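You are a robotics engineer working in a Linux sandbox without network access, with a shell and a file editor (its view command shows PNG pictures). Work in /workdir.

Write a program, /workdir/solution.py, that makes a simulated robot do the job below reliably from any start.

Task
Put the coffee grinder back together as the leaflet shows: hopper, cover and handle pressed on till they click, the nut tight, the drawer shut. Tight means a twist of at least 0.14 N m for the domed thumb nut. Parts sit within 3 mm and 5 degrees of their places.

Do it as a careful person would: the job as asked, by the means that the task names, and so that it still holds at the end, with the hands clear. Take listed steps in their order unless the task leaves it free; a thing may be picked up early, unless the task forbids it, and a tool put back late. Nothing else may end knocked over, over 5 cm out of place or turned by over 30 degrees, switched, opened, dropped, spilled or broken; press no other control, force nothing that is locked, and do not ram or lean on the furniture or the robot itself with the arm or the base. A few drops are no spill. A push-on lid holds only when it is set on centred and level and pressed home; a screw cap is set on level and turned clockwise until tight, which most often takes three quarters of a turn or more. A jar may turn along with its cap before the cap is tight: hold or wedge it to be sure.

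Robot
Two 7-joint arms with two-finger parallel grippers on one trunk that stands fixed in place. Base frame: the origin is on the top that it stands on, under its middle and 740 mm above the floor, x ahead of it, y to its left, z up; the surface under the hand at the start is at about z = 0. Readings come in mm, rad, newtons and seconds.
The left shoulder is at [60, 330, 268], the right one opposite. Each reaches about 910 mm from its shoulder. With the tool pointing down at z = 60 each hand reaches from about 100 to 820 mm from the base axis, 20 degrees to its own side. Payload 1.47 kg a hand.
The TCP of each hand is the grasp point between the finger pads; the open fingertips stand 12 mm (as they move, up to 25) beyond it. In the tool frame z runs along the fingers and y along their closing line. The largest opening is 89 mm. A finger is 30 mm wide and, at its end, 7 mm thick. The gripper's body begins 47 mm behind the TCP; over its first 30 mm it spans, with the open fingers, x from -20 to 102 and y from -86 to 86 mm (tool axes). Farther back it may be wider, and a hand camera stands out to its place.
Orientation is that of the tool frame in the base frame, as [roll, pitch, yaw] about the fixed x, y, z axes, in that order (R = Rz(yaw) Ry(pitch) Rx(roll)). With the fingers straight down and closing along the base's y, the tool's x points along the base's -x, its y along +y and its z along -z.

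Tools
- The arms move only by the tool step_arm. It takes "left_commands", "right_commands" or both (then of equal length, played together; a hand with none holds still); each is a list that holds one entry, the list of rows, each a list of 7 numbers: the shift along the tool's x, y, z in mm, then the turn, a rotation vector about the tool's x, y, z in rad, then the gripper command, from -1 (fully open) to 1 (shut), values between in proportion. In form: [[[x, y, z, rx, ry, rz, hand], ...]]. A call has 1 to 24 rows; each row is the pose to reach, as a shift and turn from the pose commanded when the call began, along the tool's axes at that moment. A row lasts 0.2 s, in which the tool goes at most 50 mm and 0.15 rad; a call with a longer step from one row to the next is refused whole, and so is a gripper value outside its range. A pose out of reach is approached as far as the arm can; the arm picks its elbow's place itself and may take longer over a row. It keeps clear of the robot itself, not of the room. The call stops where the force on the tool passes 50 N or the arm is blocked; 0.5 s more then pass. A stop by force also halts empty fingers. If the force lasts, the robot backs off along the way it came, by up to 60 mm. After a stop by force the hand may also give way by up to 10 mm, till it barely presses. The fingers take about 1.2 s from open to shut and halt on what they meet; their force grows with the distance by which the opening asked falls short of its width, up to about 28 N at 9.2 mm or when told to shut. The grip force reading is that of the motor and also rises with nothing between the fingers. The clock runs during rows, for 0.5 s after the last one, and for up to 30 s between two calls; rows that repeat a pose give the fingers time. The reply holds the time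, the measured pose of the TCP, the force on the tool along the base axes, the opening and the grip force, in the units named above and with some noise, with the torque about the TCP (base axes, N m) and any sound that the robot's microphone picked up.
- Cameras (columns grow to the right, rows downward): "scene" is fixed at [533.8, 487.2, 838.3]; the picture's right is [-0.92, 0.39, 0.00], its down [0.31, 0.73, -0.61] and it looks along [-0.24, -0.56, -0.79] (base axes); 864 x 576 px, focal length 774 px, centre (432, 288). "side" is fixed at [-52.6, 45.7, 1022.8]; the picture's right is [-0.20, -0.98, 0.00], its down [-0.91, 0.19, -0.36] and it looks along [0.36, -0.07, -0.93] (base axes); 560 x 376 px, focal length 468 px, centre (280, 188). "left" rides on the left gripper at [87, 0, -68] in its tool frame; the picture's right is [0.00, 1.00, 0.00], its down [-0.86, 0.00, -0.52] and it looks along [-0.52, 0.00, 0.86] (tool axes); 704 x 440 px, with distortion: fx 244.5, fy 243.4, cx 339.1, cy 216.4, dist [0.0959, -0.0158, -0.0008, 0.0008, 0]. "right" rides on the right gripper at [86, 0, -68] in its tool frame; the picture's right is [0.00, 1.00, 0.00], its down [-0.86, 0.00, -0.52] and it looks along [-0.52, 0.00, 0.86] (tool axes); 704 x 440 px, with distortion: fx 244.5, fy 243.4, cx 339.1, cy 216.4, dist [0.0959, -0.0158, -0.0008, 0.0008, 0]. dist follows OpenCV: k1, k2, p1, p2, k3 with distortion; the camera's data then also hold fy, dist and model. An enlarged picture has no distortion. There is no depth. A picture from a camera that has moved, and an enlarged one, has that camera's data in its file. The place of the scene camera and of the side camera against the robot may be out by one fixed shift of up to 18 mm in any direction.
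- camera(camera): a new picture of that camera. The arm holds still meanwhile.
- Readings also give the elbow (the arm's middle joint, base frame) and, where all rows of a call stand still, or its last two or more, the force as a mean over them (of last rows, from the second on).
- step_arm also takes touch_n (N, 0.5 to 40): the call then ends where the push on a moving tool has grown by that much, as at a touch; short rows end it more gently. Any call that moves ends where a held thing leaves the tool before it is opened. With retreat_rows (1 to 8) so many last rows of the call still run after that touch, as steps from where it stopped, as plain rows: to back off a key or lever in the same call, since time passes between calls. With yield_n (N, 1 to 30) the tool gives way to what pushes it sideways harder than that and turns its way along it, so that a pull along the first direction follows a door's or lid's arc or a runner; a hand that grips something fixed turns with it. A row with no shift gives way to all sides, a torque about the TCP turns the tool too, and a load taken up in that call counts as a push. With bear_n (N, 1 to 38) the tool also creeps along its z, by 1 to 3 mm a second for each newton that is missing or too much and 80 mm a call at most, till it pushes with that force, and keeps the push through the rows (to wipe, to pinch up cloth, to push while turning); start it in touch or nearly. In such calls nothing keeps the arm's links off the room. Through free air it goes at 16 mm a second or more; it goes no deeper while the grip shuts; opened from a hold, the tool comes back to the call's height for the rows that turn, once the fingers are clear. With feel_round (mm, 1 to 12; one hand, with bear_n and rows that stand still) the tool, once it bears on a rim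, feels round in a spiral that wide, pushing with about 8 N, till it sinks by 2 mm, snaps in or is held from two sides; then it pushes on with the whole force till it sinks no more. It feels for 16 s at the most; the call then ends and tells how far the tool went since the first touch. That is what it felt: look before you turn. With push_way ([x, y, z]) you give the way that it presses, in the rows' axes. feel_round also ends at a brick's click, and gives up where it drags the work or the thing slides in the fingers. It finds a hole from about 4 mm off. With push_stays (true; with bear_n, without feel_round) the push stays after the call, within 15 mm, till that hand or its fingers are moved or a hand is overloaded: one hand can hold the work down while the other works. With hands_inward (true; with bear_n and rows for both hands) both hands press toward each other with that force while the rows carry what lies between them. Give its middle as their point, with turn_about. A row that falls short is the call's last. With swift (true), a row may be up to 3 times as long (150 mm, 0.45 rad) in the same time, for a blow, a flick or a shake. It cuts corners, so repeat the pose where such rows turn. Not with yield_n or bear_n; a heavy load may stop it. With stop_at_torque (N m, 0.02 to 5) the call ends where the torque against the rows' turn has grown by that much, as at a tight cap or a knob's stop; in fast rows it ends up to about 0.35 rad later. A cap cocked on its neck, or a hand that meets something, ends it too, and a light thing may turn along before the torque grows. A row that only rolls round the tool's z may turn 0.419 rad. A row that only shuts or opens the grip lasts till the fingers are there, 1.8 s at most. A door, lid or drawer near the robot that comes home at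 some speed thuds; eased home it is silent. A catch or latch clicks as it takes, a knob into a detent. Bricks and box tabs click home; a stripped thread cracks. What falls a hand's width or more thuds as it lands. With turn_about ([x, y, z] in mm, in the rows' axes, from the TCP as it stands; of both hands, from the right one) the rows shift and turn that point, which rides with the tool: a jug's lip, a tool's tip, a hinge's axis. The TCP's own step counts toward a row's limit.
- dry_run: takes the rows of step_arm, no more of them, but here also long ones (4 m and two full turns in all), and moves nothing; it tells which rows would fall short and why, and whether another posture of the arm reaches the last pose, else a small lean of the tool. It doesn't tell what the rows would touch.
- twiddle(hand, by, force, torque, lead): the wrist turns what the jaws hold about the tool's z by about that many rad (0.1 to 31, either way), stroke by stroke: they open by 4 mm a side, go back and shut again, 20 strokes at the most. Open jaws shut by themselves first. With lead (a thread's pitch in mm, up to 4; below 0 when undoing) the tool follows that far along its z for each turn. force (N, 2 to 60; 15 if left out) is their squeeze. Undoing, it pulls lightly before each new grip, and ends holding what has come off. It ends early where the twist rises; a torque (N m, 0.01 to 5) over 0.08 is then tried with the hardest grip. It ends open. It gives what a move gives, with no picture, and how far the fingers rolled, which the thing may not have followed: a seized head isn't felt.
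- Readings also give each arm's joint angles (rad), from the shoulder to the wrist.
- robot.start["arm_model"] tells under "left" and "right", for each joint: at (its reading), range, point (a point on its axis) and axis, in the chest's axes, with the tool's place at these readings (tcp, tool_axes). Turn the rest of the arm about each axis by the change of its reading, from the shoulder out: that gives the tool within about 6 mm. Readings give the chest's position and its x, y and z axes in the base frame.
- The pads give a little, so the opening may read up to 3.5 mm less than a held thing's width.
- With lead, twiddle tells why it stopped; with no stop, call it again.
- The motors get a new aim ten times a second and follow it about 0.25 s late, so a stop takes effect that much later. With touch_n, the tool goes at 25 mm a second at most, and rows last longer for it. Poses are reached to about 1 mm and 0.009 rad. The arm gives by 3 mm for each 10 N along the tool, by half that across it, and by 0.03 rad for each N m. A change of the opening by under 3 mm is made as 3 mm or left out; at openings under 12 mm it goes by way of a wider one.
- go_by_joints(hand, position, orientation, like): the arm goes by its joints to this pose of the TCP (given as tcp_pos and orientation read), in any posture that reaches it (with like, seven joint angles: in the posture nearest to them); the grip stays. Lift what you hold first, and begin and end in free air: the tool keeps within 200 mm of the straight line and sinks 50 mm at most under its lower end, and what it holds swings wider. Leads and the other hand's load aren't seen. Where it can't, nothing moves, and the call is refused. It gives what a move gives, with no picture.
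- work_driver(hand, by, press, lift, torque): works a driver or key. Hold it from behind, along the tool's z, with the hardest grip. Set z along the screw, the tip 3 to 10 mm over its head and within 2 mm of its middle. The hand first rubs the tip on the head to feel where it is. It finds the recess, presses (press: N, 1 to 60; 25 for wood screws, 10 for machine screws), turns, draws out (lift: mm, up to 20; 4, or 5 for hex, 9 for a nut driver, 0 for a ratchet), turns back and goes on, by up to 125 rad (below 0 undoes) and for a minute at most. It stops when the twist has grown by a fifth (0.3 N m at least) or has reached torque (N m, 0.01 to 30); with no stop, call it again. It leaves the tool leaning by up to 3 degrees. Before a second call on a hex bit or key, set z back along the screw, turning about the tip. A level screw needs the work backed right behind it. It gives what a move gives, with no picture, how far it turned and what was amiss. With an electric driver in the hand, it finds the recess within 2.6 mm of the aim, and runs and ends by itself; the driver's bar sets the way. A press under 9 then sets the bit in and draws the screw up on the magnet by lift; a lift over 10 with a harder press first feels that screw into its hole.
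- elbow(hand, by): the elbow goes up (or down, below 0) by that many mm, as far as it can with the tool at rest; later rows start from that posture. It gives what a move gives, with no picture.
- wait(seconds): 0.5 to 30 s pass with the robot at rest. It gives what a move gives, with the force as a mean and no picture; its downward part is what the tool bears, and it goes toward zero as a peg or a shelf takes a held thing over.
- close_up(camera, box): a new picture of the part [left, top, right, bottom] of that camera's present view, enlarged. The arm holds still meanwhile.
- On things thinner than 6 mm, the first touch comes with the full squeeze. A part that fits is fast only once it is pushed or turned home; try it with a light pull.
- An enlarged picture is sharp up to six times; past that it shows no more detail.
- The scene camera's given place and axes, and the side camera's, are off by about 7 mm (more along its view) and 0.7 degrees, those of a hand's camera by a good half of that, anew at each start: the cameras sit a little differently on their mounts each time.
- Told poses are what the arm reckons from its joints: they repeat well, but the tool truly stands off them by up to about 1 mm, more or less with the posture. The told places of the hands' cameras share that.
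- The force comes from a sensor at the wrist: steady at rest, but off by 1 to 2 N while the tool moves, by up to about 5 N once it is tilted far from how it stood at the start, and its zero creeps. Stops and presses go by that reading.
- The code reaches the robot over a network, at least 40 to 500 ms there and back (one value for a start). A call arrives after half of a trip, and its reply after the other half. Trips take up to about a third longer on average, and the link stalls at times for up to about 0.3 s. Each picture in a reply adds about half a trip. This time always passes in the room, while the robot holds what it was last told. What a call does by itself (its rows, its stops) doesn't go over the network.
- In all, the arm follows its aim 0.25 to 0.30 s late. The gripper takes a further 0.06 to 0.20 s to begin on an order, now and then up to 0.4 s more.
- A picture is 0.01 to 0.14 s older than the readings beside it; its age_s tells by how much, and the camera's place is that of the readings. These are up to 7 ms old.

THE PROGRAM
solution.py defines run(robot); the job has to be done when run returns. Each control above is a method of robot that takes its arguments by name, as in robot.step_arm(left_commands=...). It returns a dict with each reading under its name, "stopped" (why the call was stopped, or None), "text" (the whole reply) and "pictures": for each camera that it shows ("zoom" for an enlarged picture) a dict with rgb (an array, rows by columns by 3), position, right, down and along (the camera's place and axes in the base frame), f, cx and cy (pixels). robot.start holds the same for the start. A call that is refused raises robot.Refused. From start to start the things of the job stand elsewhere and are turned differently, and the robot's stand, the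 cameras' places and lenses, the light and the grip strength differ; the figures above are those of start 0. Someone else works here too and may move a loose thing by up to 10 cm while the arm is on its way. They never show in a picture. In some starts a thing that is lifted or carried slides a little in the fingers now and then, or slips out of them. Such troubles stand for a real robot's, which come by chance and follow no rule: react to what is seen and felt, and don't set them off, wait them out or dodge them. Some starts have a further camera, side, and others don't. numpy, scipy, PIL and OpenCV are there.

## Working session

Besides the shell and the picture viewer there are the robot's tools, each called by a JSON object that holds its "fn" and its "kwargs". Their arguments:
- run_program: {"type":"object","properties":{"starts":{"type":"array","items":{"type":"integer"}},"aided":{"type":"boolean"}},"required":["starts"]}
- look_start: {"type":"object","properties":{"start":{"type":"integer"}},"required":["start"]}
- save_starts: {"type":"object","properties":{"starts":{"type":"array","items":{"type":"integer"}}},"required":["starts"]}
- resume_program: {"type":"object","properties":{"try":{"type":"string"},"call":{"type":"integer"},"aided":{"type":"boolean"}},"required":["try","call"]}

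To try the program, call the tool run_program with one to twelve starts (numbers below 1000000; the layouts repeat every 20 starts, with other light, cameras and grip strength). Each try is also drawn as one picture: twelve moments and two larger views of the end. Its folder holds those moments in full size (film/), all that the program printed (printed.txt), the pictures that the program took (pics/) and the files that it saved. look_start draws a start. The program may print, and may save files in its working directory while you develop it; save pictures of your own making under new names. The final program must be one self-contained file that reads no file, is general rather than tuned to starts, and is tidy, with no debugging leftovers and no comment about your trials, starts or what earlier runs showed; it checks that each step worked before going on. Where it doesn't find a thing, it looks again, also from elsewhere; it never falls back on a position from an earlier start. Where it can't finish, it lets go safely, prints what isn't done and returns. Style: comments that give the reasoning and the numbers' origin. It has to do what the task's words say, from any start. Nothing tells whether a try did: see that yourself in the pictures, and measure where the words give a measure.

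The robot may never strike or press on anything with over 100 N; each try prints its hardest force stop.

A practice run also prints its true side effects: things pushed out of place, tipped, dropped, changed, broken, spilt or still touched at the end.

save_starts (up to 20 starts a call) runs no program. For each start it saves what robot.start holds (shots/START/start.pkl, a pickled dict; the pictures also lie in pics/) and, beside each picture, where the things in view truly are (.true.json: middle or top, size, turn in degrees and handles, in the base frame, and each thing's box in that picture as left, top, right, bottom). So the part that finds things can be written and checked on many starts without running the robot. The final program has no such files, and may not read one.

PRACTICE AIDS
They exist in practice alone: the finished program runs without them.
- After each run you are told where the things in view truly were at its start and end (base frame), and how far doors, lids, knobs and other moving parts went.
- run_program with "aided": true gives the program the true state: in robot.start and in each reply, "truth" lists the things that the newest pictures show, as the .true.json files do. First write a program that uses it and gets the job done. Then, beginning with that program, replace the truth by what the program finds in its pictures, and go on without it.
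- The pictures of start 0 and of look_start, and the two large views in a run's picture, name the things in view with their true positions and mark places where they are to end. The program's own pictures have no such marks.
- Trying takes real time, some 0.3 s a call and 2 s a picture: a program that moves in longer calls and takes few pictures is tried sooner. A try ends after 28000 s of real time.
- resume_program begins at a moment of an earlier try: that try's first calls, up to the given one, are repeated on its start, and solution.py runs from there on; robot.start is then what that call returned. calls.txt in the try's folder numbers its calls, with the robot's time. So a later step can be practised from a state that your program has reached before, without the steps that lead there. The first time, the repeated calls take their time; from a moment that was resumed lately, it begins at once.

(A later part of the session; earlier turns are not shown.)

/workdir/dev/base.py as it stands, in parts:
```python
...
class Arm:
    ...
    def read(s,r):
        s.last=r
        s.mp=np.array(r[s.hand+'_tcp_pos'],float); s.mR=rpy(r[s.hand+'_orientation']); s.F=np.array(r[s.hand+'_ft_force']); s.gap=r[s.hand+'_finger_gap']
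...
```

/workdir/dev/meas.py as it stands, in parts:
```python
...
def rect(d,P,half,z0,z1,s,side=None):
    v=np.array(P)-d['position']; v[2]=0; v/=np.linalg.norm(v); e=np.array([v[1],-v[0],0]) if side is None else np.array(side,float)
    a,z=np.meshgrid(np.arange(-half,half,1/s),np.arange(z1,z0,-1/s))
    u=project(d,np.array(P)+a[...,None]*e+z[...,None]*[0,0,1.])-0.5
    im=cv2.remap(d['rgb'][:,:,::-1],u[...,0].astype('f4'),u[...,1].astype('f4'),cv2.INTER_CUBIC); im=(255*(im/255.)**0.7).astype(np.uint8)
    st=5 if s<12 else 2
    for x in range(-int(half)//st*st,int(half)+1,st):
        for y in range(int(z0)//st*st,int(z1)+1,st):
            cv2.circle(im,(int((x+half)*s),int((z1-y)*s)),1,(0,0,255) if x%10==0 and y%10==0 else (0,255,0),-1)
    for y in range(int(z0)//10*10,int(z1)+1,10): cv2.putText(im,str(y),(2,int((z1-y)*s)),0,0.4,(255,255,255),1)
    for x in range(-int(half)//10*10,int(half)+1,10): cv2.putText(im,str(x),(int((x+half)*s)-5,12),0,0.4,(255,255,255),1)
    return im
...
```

View /workdir/v/a.png

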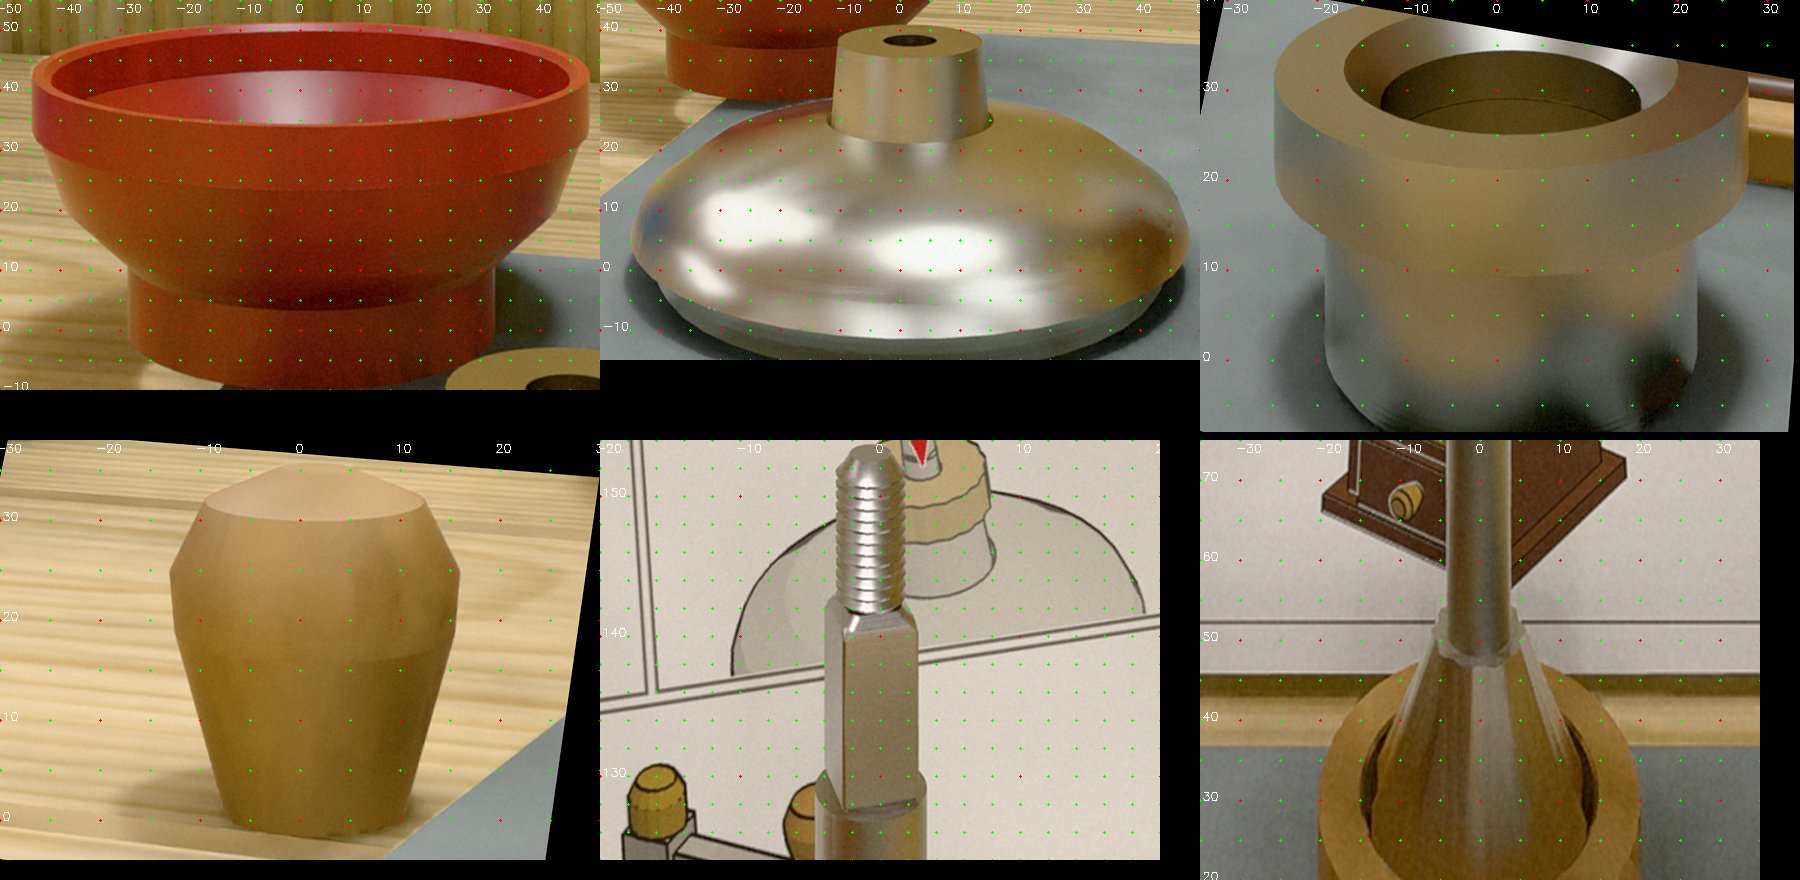

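```bash
cd /workdir; cat > dev/p1_geometry.py <<'E'
import itertools
import math

import cv2
import numpy as np
from scipy.spatial.transform import Rotation

# ============================================================================
# Poses: 4 x 4 matrices, in mm and rad
# ============================================================================

X, Y, Z = np.eye(3)


def shift(*v):
    T = np.eye(4)
    T[:3, 3] = v[0] if len(v) == 1 else v
    return T


def turn(vector):
    T = np.eye(4)
    T[:3, :3] = cv2.Rodrigues(np.asarray(vector, float))[0]
    return T


def inv(T):
    out = np.eye(4)
    out[:3, :3] = T[:3, :3].T
    out[:3, 3] = -T[:3, :3].T @ T[:3, 3]
    return out


def apply(T, points):
    return np.asarray(points) @ T[:3, :3].T + T[:3, 3]


def rotvec(T):
    return Rotation.from_matrix(T[:3, :3]).as_rotvec()


def norm(v):
    return np.linalg.norm(v, axis=-1)


def about(point, vector):
    """A turn about an axis through a point."""
    return shift(point) @ turn(vector) @ shift(-np.asarray(point, float))


def swing(a, b):
    """The rotation vector of the shortest turn from direction a to b."""
    axis = np.cross(a, b)
    if norm(axis) < 1e-9:
        return np.zeros(3) if a @ b > 0 else math.pi * np.cross(a, X if abs(a[0]) < 0.9 else Y)
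    return axis / norm(axis) * math.atan2(norm(axis), a @ b)


def between(A, B, share):
    T = A @ turn(share * rotvec(inv(A) @ B))
    T[:3, 3] = A[:3, 3] + share * (B[:3, 3] - A[:3, 3])
    return T


def tilt_of(T):
    return math.acos(np.clip(T[2, 2], -1, 1))


def yaw_of(T):
    return math.atan2(T[1, 0], T[0, 0])


def wrap(angle):
    return (angle + math.pi) % (2 * math.pi) - math.pi


def circle(n):
    a = (np.arange(n) + 0.5) * 2 * math.pi / n
    return np.column_stack([np.cos(a), np.sin(a), np.zeros(n)])


def spaced(a, b, step):
    n = max(1, round(float(norm(np.subtract(b, a))) / step))
    return np.add(a, np.outer((np.arange(n) + 0.5) / n, np.subtract(b, a)))


# ============================================================================
# Shapes: unions of boxes and turned solids
# ============================================================================

class Box:
    def __init__(self, x, y, z):
        self.lo, self.hi = np.sort(np.array([x, y, z], float), axis=1).T

    def distance(self, P):
        """Signed distance, below zero inside."""
        d = np.maximum(self.lo - P, P - self.hi)
        return norm(np.maximum(d, 0)) + np.minimum(d.max(-1), 0)

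    def hides(self, P, eye):
        ray = eye - P
        ray = np.where(np.abs(ray) < 1e-9, 1e-9, ray)
        a, b = (self.lo + 0.1 - P) / ray, (self.hi - 0.1 - P) / ray
        return np.maximum(np.minimum(a, b).max(1), 0) < np.minimum(np.maximum(a, b).min(1), 1)

    def corners(self):
        return np.array(list(itertools.product(*zip(self.lo, self.hi))))

    def surface(self, step):
        axes = [np.linspace(a, b, 2 + int((b - a) / step)) for a, b in zip(self.lo, self.hi)]
        P = np.stack(np.meshgrid(*axes), -1).reshape(-1, 3)
        return P[self.distance(P) > -1e-6]

    def lines(self):
        return [(a, b) for a, b in itertools.combinations(self.corners(), 2) if np.sum(a != b) == 1]


class Lathe:
    """A closed (radius, height) outline, counter-clockwise, turned about the z axis of frame."""

    def __init__(self, outline, frame=np.eye(4)):
        self.a = np.array(outline, float)
        self.b = np.roll(self.a, -1, 0)
        along = self.b - self.a
        self.normal = np.column_stack([along[:, 1], -along[:, 0]]) / norm(along)[:, None]
        self.frame, self.back = frame, inv(frame)

    def distance(self, P):
        P = apply(self.back, P)
        q = np.stack([norm(P[:, :2]), P[:, 2]], -1)[:, None] - self.a
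        e = self.b - self.a
        d = norm(q - e * np.clip((q * e).sum(-1) / (e * e).sum(-1), 0, 1)[..., None])
        level = (q[..., 1] >= 0) != (q[..., 1] >= e[:, 1])
        crossed = level & ((e[:, 0] * q[..., 1] - e[:, 1] * q[..., 0]) * e[:, 1] > 0)
        return d[:, self.a[:, 0] + self.b[:, 0] > 0].min(1) * np.where(crossed.sum(1) % 2, -1, 1)

    def hides(self, P, eye):
        """Whether the ray to the eye crosses one of the cones or flat rings of the surface."""
        P = apply(self.back, P)
        D = apply(self.back, eye) - P
        D /= norm(D)[:, None]
        hidden = np.zeros(len(P), bool)
        with np.errstate(all="ignore"):
            for (r0, z0), (r1, z1) in zip(self.a, self.b):
                if z0 == z1:
                    t = (z0 - P[:, 2]) / D[:, 2]
                    r = norm(P[:, :2] + t[:, None] * D[:, :2])
                    hidden |= (t > 0.3) & ((r - r0) * (r - r1) < 0)
                elif r0 + r1 > 0:
                    k = (r1 - r0) / (z1 - z0)
                    r, dr = r0 + k * (P[:, 2] - z0), k * D[:, 2]
                    a = (D[:, :2] ** 2).sum(1) - dr ** 2
                    b = (P[:, :2] * D[:, :2]).sum(1) - r * dr
                    root = np.sqrt(b * b - a * ((P[:, :2] ** 2).sum(1) - r ** 2))
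                    for t in ((-b - root) / a, (-b + root) / a):
                        z = P[:, 2] + t * D[:, 2]
                        hidden |= (t > 0.3) & ((z - z0) * (z - z1) < 0)
        return hidden

    def rings(self, rows, step):
        """Points round the axis for each (radius, height), their outward directions and rows."""
        out = [circle(max(8, round(2 * math.pi * r / step))) for r, _ in rows]
        row = np.repeat(np.arange(len(rows)), [len(c) for c in out])
        out = np.vstack(out)
        return out * rows[row, :1] + rows[row, 1:] * Z, out, row

    def surface(self, step):
        rows = [self.a] + [spaced(a, b, step) for a, b in zip(self.a, self.b) if a[0] + b[0] > 0]
        return apply(self.frame, self.rings(np.vstack(rows), step)[0])

    def edges(self, eye, step):
        """Creases (bends of over 35 degrees) and the outline as seen from the eye."""
        eye = apply(self.back, eye)
        P, out, row = self.rings(self.a, step)
        faces = [((out * n[:, :1] + n[:, 1:] * Z) * (eye - P)).sum(1) > 0
                 for n in (self.normal[row], self.normal[row - 1])]
        crease = (self.normal[row] * self.normal[row - 1]).sum(1) < 0.82
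        keep = (self.a[row, 0] > 0) & ((faces[0] != faces[1]) | (crease & faces[0]))
        points, tangents = [P[keep]], [np.cross(Z, out[keep])]
        for a, b, n in zip(self.a, self.b, self.normal):
            if n[0] > 0.05 and norm(eye[:2]) > 0:
                c = (n[0] * a[0] - n[1] * (eye[2] - a[1])) / (n[0] * norm(eye[:2]))
                for side in (-1, 1) if abs(c) < 1 else ():
                    angle = math.atan2(eye[1], eye[0]) + side * math.acos(c)
                    way = np.array([math.cos(angle), math.sin(angle), 0])
                    p, q = way * a[0] + a[1] * Z, way * b[0] + b[1] * Z
                    points.append(spaced(p, q, step))
                    tangents.append(np.tile((q - p) / norm(q - p), (len(points[-1]), 1)))
        return apply(self.frame, np.vstack(points)), np.vstack(tangents) @ self.frame[:3, :3].T


class Shape:
    """Solids, and further visible lines (marks: polylines). Edges are sampled every step mm."""

    def __init__(self, solids, step=2.0, marks=()):
        self.solids, self.step = solids, step
        self.lathes = [s for s in solids if isinstance(s, Lathe)]
        points, tangents = [np.zeros((0, 3))], [np.zeros((0, 3))]
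        for a, b in [line for s in solids if isinstance(s, Box) for line in s.lines()]:
            P, t = spaced(a, b, step), (b - a) / norm(b - a)
            # A box's edge shows where one or three of the four quarters round it are solid.
            u, v = np.roll(t, 1), np.roll(t, 2)
            solid = sum((self.distance(P + 0.2 * (i * u + j * v)) < 0).astype(int)
                        for i in (-1, 1) for j in (-1, 1))
            points.append(P[solid % 2 == 1])
            tangents.append(np.tile(t, (len(points[-1]), 1)))
        for mark in marks:
            for a, b in zip(np.array(mark[:-1], float), np.array(mark[1:], float)):
                points.append(spaced(a, b, step))
                tangents.append(np.tile((b - a) / norm(b - a), (len(points[-1]), 1)))
        self.points, self.tangents = np.vstack(points), np.vstack(tangents)
        self.cloud = np.vstack([s.surface(max(step, 2.5)) for s in solids])
        self.middle = (self.cloud.min(0) + self.cloud.max(0)) / 2
        self.radius = norm(self.cloud - self.middle).max()

    def distance(self, P):
        return np.min([s.distance(P) for s in self.solids], 0)

    def hides(self, P, eye):
        return np.any([s.hides(P, eye) for s in self.solids], 0)

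    def edges(self, eye):
        """Points and directions of the edges that an eye at this place sees."""
        found = [(self.points, self.tangents)] + [s.edges(eye, self.step) for s in self.lathes]
        P, T = (np.vstack(part) for part in zip(*found))
        sight = (eye - P) / norm(eye - P)[:, None]
        keep = ~self.hides(P, eye) & (np.abs((sight * T).sum(1)) < 0.94)
        return P[keep], T[keep]


def ring_mark(radius, z, n=40):
    points = circle(n) * radius + z * Z
    return np.vstack([points, points[:1]])


def square_mark(half, z):
    return [(half * i, half * j, z) for i, j in ((1, 1), (-1, 1), (-1, -1), (1, -1), (1, 1))]

E
cat > dev/p2_parts.py <<'E'

# ----------------------------------------------------------------------------
# The grinder's parts, measured in enlarged pictures. Each has its origin in
# the middle of its underside, z up as it is built in.
# ----------------------------------------------------------------------------

# The drawer's opening faces -x.
HOUSING = Shape([Box((-62, 62), (-62, 62), (0, 10)), Box((-60, 60), (-60, 60), (85, 95)),
                 Box((-52, 52), (35, 52), (10, 85)), Box((-52, 52), (-52, -35), (10, 85)),
                 Box((-52, 52), (-35, 35), (44, 85)), Box((44, 52), (-35, 35), (10, 44))],
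                step=4, marks=[ring_mark(21, 95)])
# It slides in along +x; the origin lies under the back of its front panel.
DRAWER = Shape([Box((0, 92), (-34, 34), (0, 3)), Box((88, 92), (-34, 34), (0, 32)),
                Box((0, 92), (30, 34), (0, 32)), Box((0, 92), (-34, -30), (0, 32)),
                Box((-6, 0), (-40, 40), (0, 38)),
                Lathe([(0, 0), (5, 0), (8, 12), (8, 15), (5, 19), (0, 19)],
                      shift(-6, 0, 19) @ turn(-math.pi / 2 * Y))], step=3)
RING = Shape([Lathe([(14.7, 0), (20.5, 0), (20.5, 22), (26, 22), (26, 32), (18.5, 32), (14.7, 28)])])
SPINDLE = Shape([Lathe([(0, 0), (4, 0), (4, 12), (14, 12), (14, 22), (5.5, 50), (4, 50), (4, 128), (0, 128)]),
                 Box((-2.8, 2.8), (-2.8, 2.8), (128, 141)),
                 Lathe([(0, 141), (2.5, 141), (2.5, 150.5), (1.5, 152), (0, 152)])], step=1.5)
HOPPER = Shape([Lathe([(26.3, 0), (30.5, 0), (30.5, 10), (41, 20), (45, 31), (46, 32), (46, 43), (43, 43),
                       (43, 35), (26.3, 10)])], step=3)
COVER = Shape([Lathe([(4.5, 0), (42.7, 0), (42.7, 4), (46, 4), (42, 12), (30, 20), (13, 24), (12, 37.5),
                      (4.5, 37.5)])], step=2.5)
COLLAR = Shape([Lathe([(4.4, 0), (14.7, 0), (14.7, 8.5), (4.4, 8.5)])], step=1.2)
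WASHER = Shape([Lathe([(4.5, 0), (11, 0), (11, 4), (5.3, 4), (4.5, 3.2)])], step=1.2)
# The origin lies under the square hole; the arm runs along +x.
CRANK = Shape([Box((-10, 10), (-10, 10), (0, 12)), Box((10, 84), (-6, 6), (3, 9)),
               Lathe([(0, 9), (3, 9), (3, 22), (2, 24), (0, 24)], shift(78, 0, 0))],
              step=1.5, marks=[square_mark(3.3, 12), square_mark(3.3, 0)])
NUT = Shape([Lathe([(2.6, 0), (10.8, 0), (10.8, 12), (7.5, 19), (0, 19), (0, 12), (2.6, 12)])], step=1.2)
HANDLE = Shape([Lathe([(3, 0), (9, 0), (14, 19), (14.5, 25), (11, 32), (0, 34.3), (0, 16), (3, 16)])],
               step=1.5)

# ----------------------------------------------------------------------------
# The gripper in its tool frame, from the data sheet and from side views
# ----------------------------------------------------------------------------

WIDEST = 89.0
PALM = [Box((-26, 26), (-52, 52), (-90, -47)), Box((-40, 38), (-53, 53), (-185, -90)),
        Box((-64, -38), (-19, 19), (-119, -78)),                # the box on its back
        Box((68, 104), (-14, 14), (-88, -48)), Box((30, 80), (-8, 8), (-124, -82))]  # camera, strut


def tip_z(gap):
    """How far the fingertips stand beyond the TCP: they ride on links of 55 mm."""
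    return math.sqrt(55 ** 2 - (gap / 2 - 8.6) ** 2) - 30


def fingers(gap):
    """Boxes round the two pads, then round their backs and links."""
    y, z = gap / 2, tip_z(gap)
    one = [(15, y, y + 6.5, z - 38, z), (9, y + 6, y + 13, z - 40, z - 7),
           (15, min(y + 2, 18), y + 17, -47, z - 35), (8, y + 10, y + 30, -70, z - 42),
           (8, y + 30, y + 52 - 10 * gap / WIDEST, -80, z - 55)]
    return [Box((-x, x), (s * y0, s * y1), (z0, z1)) for x, y0, y1, z0, z1 in one for s in (1, -1)]

E
cat > dev/p3_vision.py <<'E'

# ============================================================================
# Pictures, and fitting a shape's edges to them
# ============================================================================

def frame_of(picture):
    u, _, v = np.linalg.svd(np.column_stack([picture[k] for k in ("right", "down", "along")]))
    T = shift(picture["position"])
    T[:3, :3] = u @ v
    return T


class Mount:
    """Where the hand camera sits in the tool frame: as told, and as it truly does."""

    def __init__(self, told):
        self.told, self.true = told, told


class View:
    """An enlarged picture of the hand camera (these have no distortion)."""

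    def __init__(self, picture, mount, gap):
        self.rgb, self.mount = picture["rgb"], mount
        self.focal = np.array([picture["f"], picture.get("fy", picture["f"])])
        self.centre = np.array([picture["cx"], picture["cy"]]) - 0.5
        self.size = np.array(self.rgb.shape[1::-1])
        self.tool = frame_of(picture) @ inv(mount.told)
        self.fingers = [Box(*zip(b.lo - 2, b.hi + 2)) for b in fingers(gap) + PALM[:1]]
        self.slopes = {}

    @property
    def camera(self):
        return self.tool @ self.mount.true

    def project(self, P, camera=None):
        P = apply(inv(self.camera if camera is None else camera), P)
        return P[..., :2] / np.maximum(P[..., 2:], 1) * self.focal + self.centre

    def shows(self, P, others=()):
        """Which points are in the picture and not behind the fingers or other (shape, pose)s."""
        u = self.project(P)
        seen = np.all((u > 2) & (u < self.size - 3), 1)
        eye = self.camera[:3, 3]
        for solid, T in [(box, self.tool) for box in self.fingers] + list(others):
            seen[seen] = ~solid.hides(apply(inv(T), P[seen]), apply(inv(T), eye))
        return seen

    def pixels_per_mm(self, point):
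        C = self.camera
        return self.focal[0] / max((point - C[:3, 3]) @ C[:3, 2], 20)

    def slope(self, level):
        """Colour gradients, halved in size level times. Logarithms make them independent of the
        light; colour counts double against brightness, so that shadows count for less."""
        if level not in self.slopes:
            image = np.log(self.rgb.astype(np.float32) + 20)
            grey = image.mean(2, keepdims=True)
            image = grey + 2 * (image - grey)
            for _ in range(level):
                image = cv2.pyrDown(image)
            image = cv2.GaussianBlur(image, (0, 0), 0.8 if level else 1.1)
            self.slopes[level] = [cv2.Sobel(image, -1, *d, scale=1 / 8) for d in ((1, 0), (0, 1))]
        return self.slopes[level]

    def edge_strength(self, u, normal, offsets, level):
        """How clearly (0 to 1) an edge runs across each normal, at each offset along it."""
        at = ((u[:, None] + normal[:, None] * offsets[:, None]) / 2 ** level).astype(np.float32)
        gx, gy = (cv2.remap(g, at, None, cv2.INTER_LINEAR) for g in self.slope(level))
        nx, ny = normal[:, 0, None, None], normal[:, 1, None, None]
        across = norm(gx * nx + gy * ny)
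        clean = np.maximum(across - 1.5 * norm(gy * nx - gx * ny), 0)
        return clean / (across + 0.025), across


class Contour:
    """A shape's visible edge points in some views, with the edges that the pictures show
    within reach (mm) on either side of them."""

    SAMPLES = 41

    def __init__(self, shape, T, views, reach, others):
        self.reach = reach
        self.offsets = np.linspace(-reach, reach, self.SAMPLES)
        self.pivot = apply(T, shape.middle)
        tables = []
        for view in views:
            C = view.camera
            P, tangent = shape.edges(apply(inv(T), C[:3, 3]))
            P, tangent = apply(T, P), tangent @ T[:3, :3].T
            seen = view.shows(P, others)
            P, tangent = P[seen], tangent[seen]
            if len(P) < 5:
                continue
            u = view.project(P)
            along = view.project(P + 0.1 * tangent) - u
            normal = along[:, ::-1] * [1, -1] / norm(along)[:, None]
            scale = view.pixels_per_mm(self.pivot)
            # How far (mm) each point moves along its normal as it moves along the base's axes,
            # as the part turns about its middle, and as the camera shifts and turns on its mount.
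            way = np.column_stack([((view.project(P + 0.1 * a) - u) * normal).sum(1)
                                   for a in (X, Y, Z)]) / (0.1 * scale)
            moves = np.hstack([way, np.cross(P - self.pivot, way),
                               -way @ C[:3, :3], -np.cross(P - C[:3, 3], way) @ C[:3, :3]])
            level = int(np.clip(math.log2(scale * max(reach / 16, 0.22)) + 0.5, 0, 3))
            tables.append((moves, *view.edge_strength(u, normal, self.offsets * scale, level)))
        self.count = sum(len(t[0]) for t in tables)
        if self.count:
            self.moves, self.strength, self.slope = (np.vstack(t) for t in zip(*tables))

    def peaks(self):
        """The offset and clearness of each sample that is the crest of an edge."""
        a, b, c = self.slope[:, :-2], self.slope[:, 1:-1], self.slope[:, 2:]
        crest = (b > a) & (b >= c)
        between_samples = np.where(crest, (a - c) / np.minimum(2 * (a - 2 * b + c), -1e-9), 0)
        step = self.offsets[1] - self.offsets[0]
        return self.offsets[1:-1] + between_samples * step, self.strength[:, 1:-1] * crest

    def sweep(self, freedom, rng):
        """The best of many random moves, drawn ever closer round the best so far. The columns of
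        freedom are the likely moves, one standard deviation each."""
        pick = slice(None, None, self.count // 350 + 1)
        step = self.offsets[1] - self.offsets[0]
        moves = (self.moves[pick] @ freedom / step).astype(np.float32)
        table = self.strength[pick] - self.strength[pick].mean(1, keepdims=True)
        table[:, [0, -1]] = 0
        rows = np.arange(len(table)) * self.SAMPLES
        best = np.zeros((1, freedom.shape[1]))
        for spread, blur in ((1.0, 2.0), (0.45, 1.3), (0.2, 0.8), (0.08, 0.5)):
            smooth = cv2.GaussianBlur(table, (13, 1), blur).ravel()
            tries = best[rng.integers(len(best), size=2500)]
            tries = np.vstack([best, tries + spread * rng.standard_normal(tries.shape)])
            at = np.clip(tries.astype(np.float32) @ moves.T + self.SAMPLES / 2, 0, self.SAMPLES - 1)
            merit = smooth[at.astype(int) + rows].mean(1) - 0.002 * (tries ** 2).sum(1)
            best = tries[np.argsort(-merit)[:25]]
        return freedom @ best[0]

    def settle(self, freedom, widths):
        """Least squares on the nearest crests; those further off than a width count for little."""
        offsets, clear = self.peaks()
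        A, x = self.moves @ freedom, np.zeros(freedom.shape[1])
        for width in widths:
            weight = clear * np.exp(-0.5 * ((offsets - (A @ x)[:, None]) / width) ** 2)
            total = weight.sum(1)
            aim = (weight * offsets).sum(1) / (total + 1e-9)
            w = total / (total + 0.15)
            x = np.linalg.solve(A.T @ (A * w[:, None]) + 0.3 * np.eye(len(x)), A.T @ (w * aim))
        return freedom @ x

    def support(self, width):
        """The mean clearness of the edges on the contour, less what chance would give."""
        offsets, clear = self.peaks()
        def near(centre):
            return (clear * np.exp(-0.5 * ((offsets - centre) / width) ** 2)).max(1).mean()
        return near(0) - np.mean([near(s * self.reach) for s in (-0.75, -0.55, 0.55, 0.75)])


def freedom_of(shifts=(), turns=(), mount=(0, 0)):
    """Columns of likely moves: shifts and turns of the part (base frame), and of the camera."""
    columns = [np.r_[v, np.zeros(9)] for v in shifts] + [np.r_[0, 0, 0, v, np.zeros(6)] for v in turns]
    columns += [np.eye(12)[6 + i] * mount[i // 3] for i in range(6) if mount[i // 3]]
    return np.array(columns).T


def fit(shape, T, views, freedom, reach, others=(), finest=1.5):
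    """Moves the pose T (and the camera's mount, if it is free) till the shape's edges lie on
    those of the pictures. Gives the pose and its support, which is about 0 for a chance fit."""
    rng = np.random.default_rng(0)
    first = reach
    while True:
        contour = Contour(shape, T, views, reach, others)
        if contour.count < 20:
            return T, 0.0
        if reach > 1.01 * finest:
            move = contour.sweep(freedom * reach / first, rng)
        else:
            move = contour.settle(freedom, reach * np.array([0.4, 0.3, 0.2, 0.15, 0.15]))
        T = shift(move[:3]) @ about(contour.pivot, move[3:6]) @ T
        views[0].mount.true = views[0].mount.true @ shift(move[6:9]) @ turn(move[9:])
        if reach <= 1.01 * finest:
            contour = Contour(shape, T, views, finest, others)
            return T, contour.support(finest / 5) if contour.count >= 20 else 0.0
        reach = max(reach / 2.2, finest)

E
cat > dev/dv.py <<'E'
"""dev helpers"""
import pickle,sys,time,glob,json,os
for _f in ('p1_geometry','p2_parts','p3_vision'): exec(open(f'/workdir/dev/{_f}.py').read())
def draw(view,items,w=600,gamma=0.75):
    im=np.ascontiguousarray(view.rgb[:,:,::-1]); im=(255*(im/255.)**gamma).astype(np.uint8)
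    k=w/im.shape[1]; im=cv2.resize(im,None,fx=k,fy=k,interpolation=cv2.INTER_AREA)
    for n,(shape,T) in enumerate(items):
        P,_=shape.edges(apply(inv(T),view.camera[:3,3])); P=apply(T,P); P=P[view.shows(P,items[:n]+items[n+1:])]
        for u in (view.project(P)+0.5)*k-0.5: cv2.circle(im,(int(u[0]*8),int(u[1]*8)),7,[(0,255,0),(255,0,255),(255,255,0)][n%3],-1,cv2.LINE_AA,3)
    return im
def tile(ims,cols,out='/workdir/v/a.png'):
    h=max(i.shape[0] for i in ims); w=max(i.shape[1] for i in ims)
    ims=[cv2.copyMakeBorder(i,0,h-i.shape[0],0,w-i.shape[1],0) for i in ims]
    while len(ims)%cols: ims.append(np.zeros_like(ims[0]))
    cv2.imwrite(out,np.vstack([np.hstack(ims[i:i+cols]) for i in range(0,len(ims),cols)]))
def desc(T): return f"{T[:3,3].round(2)} yaw {math.degrees(yaw_of(T)):.2f} tilt {math.degrees(tilt_of(T)):.2f}"
def old(run):
    S=[d for d in pickle.load(open(f'/workdir/runs/{run}/pics.pkl','rb')) if d['hand']=='left' and 'dist' not in d]
    d=S[0]; tool=shift(d['tcp']); tool[:3,:3]=d['R']; m=Mount(inv(tool)@frame_of(d)); V={}
    for d in S: V.setdefault(d['tag'],[]).append(View(d,m,d['gap']))
    return V,m
E
cat > dev/t3.py <<'E'
exec(open('dev/dv.py').read())
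V,m=old('006_start12')
print(m.told.round(4), V['cal'][0].focal)
x=np.array([-3.18,3.38,5.89,0.66,-1.05,-0.24]); m.true=m.told@shift(x[:3])@turn(x[3:]/200)
t=time.time()
H,s=fit(HOUSING,shift(370,-55,10),V['cal'],freedom_of([X,Y,Z],[0.01*Z]),4); print(desc(H),s,time.time()-t)
H2,s=fit(HOUSING,shift(370,-55,10),V['housing'],freedom_of([X,Y],[0.01*Z]),4); print(desc(H2),s)
D,s=fit(DRAWER,shift(183,-63,10)@turn(Z*math.radians(250))@shift(-33.5,0,0),V['grounds drawer'],freedom_of([X,Y],[0.02*Z]),6); print(desc(D),s)
C,s=fit(CRANK,shift(325,-284,10)@turn(Z*math.radians(-30))@shift(-37,0,0),V['grinder crank'],freedom_of([X,Y],[0.02*Z]),6); print(desc(C),s)
tile([draw(V['cal'][4],[(HOUSING,H)],704),draw(V['housing'][0],[(HOUSING,H2)],704)]+[draw(v,[(DRAWER,D)],704) for v in V['grounds drawer'][:2]]+[draw(v,[(CRANK,C)],704) for v in V['grinder crank']],2)
E
python3 dev/t3.py
```

```text
[[ 6.00000e-04 -8.55600e-01 -5.17600e-01  8.58424e+01]
 [ 1.00000e+00  8.00000e-04 -1.00000e-04  4.60000e-02]
 [ 5.00000e-04 -5.17600e-01  8.55600e-01 -6.87806e+01]
 [ 0.00000e+00  0.00000e+00  0.00000e+00  1.00000e+00]] [595.5 595.5]
[370.5  -54.28   7.71] yaw 0.08 tilt 0.00 0.1290414087636189 0.16838312149047852
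[373.77 -55.85  10.  ] yaw -0.21 tilt 0.00 0.20445494186573826
[195.58 -31.14  10.  ] yaw -109.90 tilt 0.00 0.1766639696083289
[ 292.   -264.25   10.  ] yaw -30.00 tilt 0.00 0.15192821990066013
```

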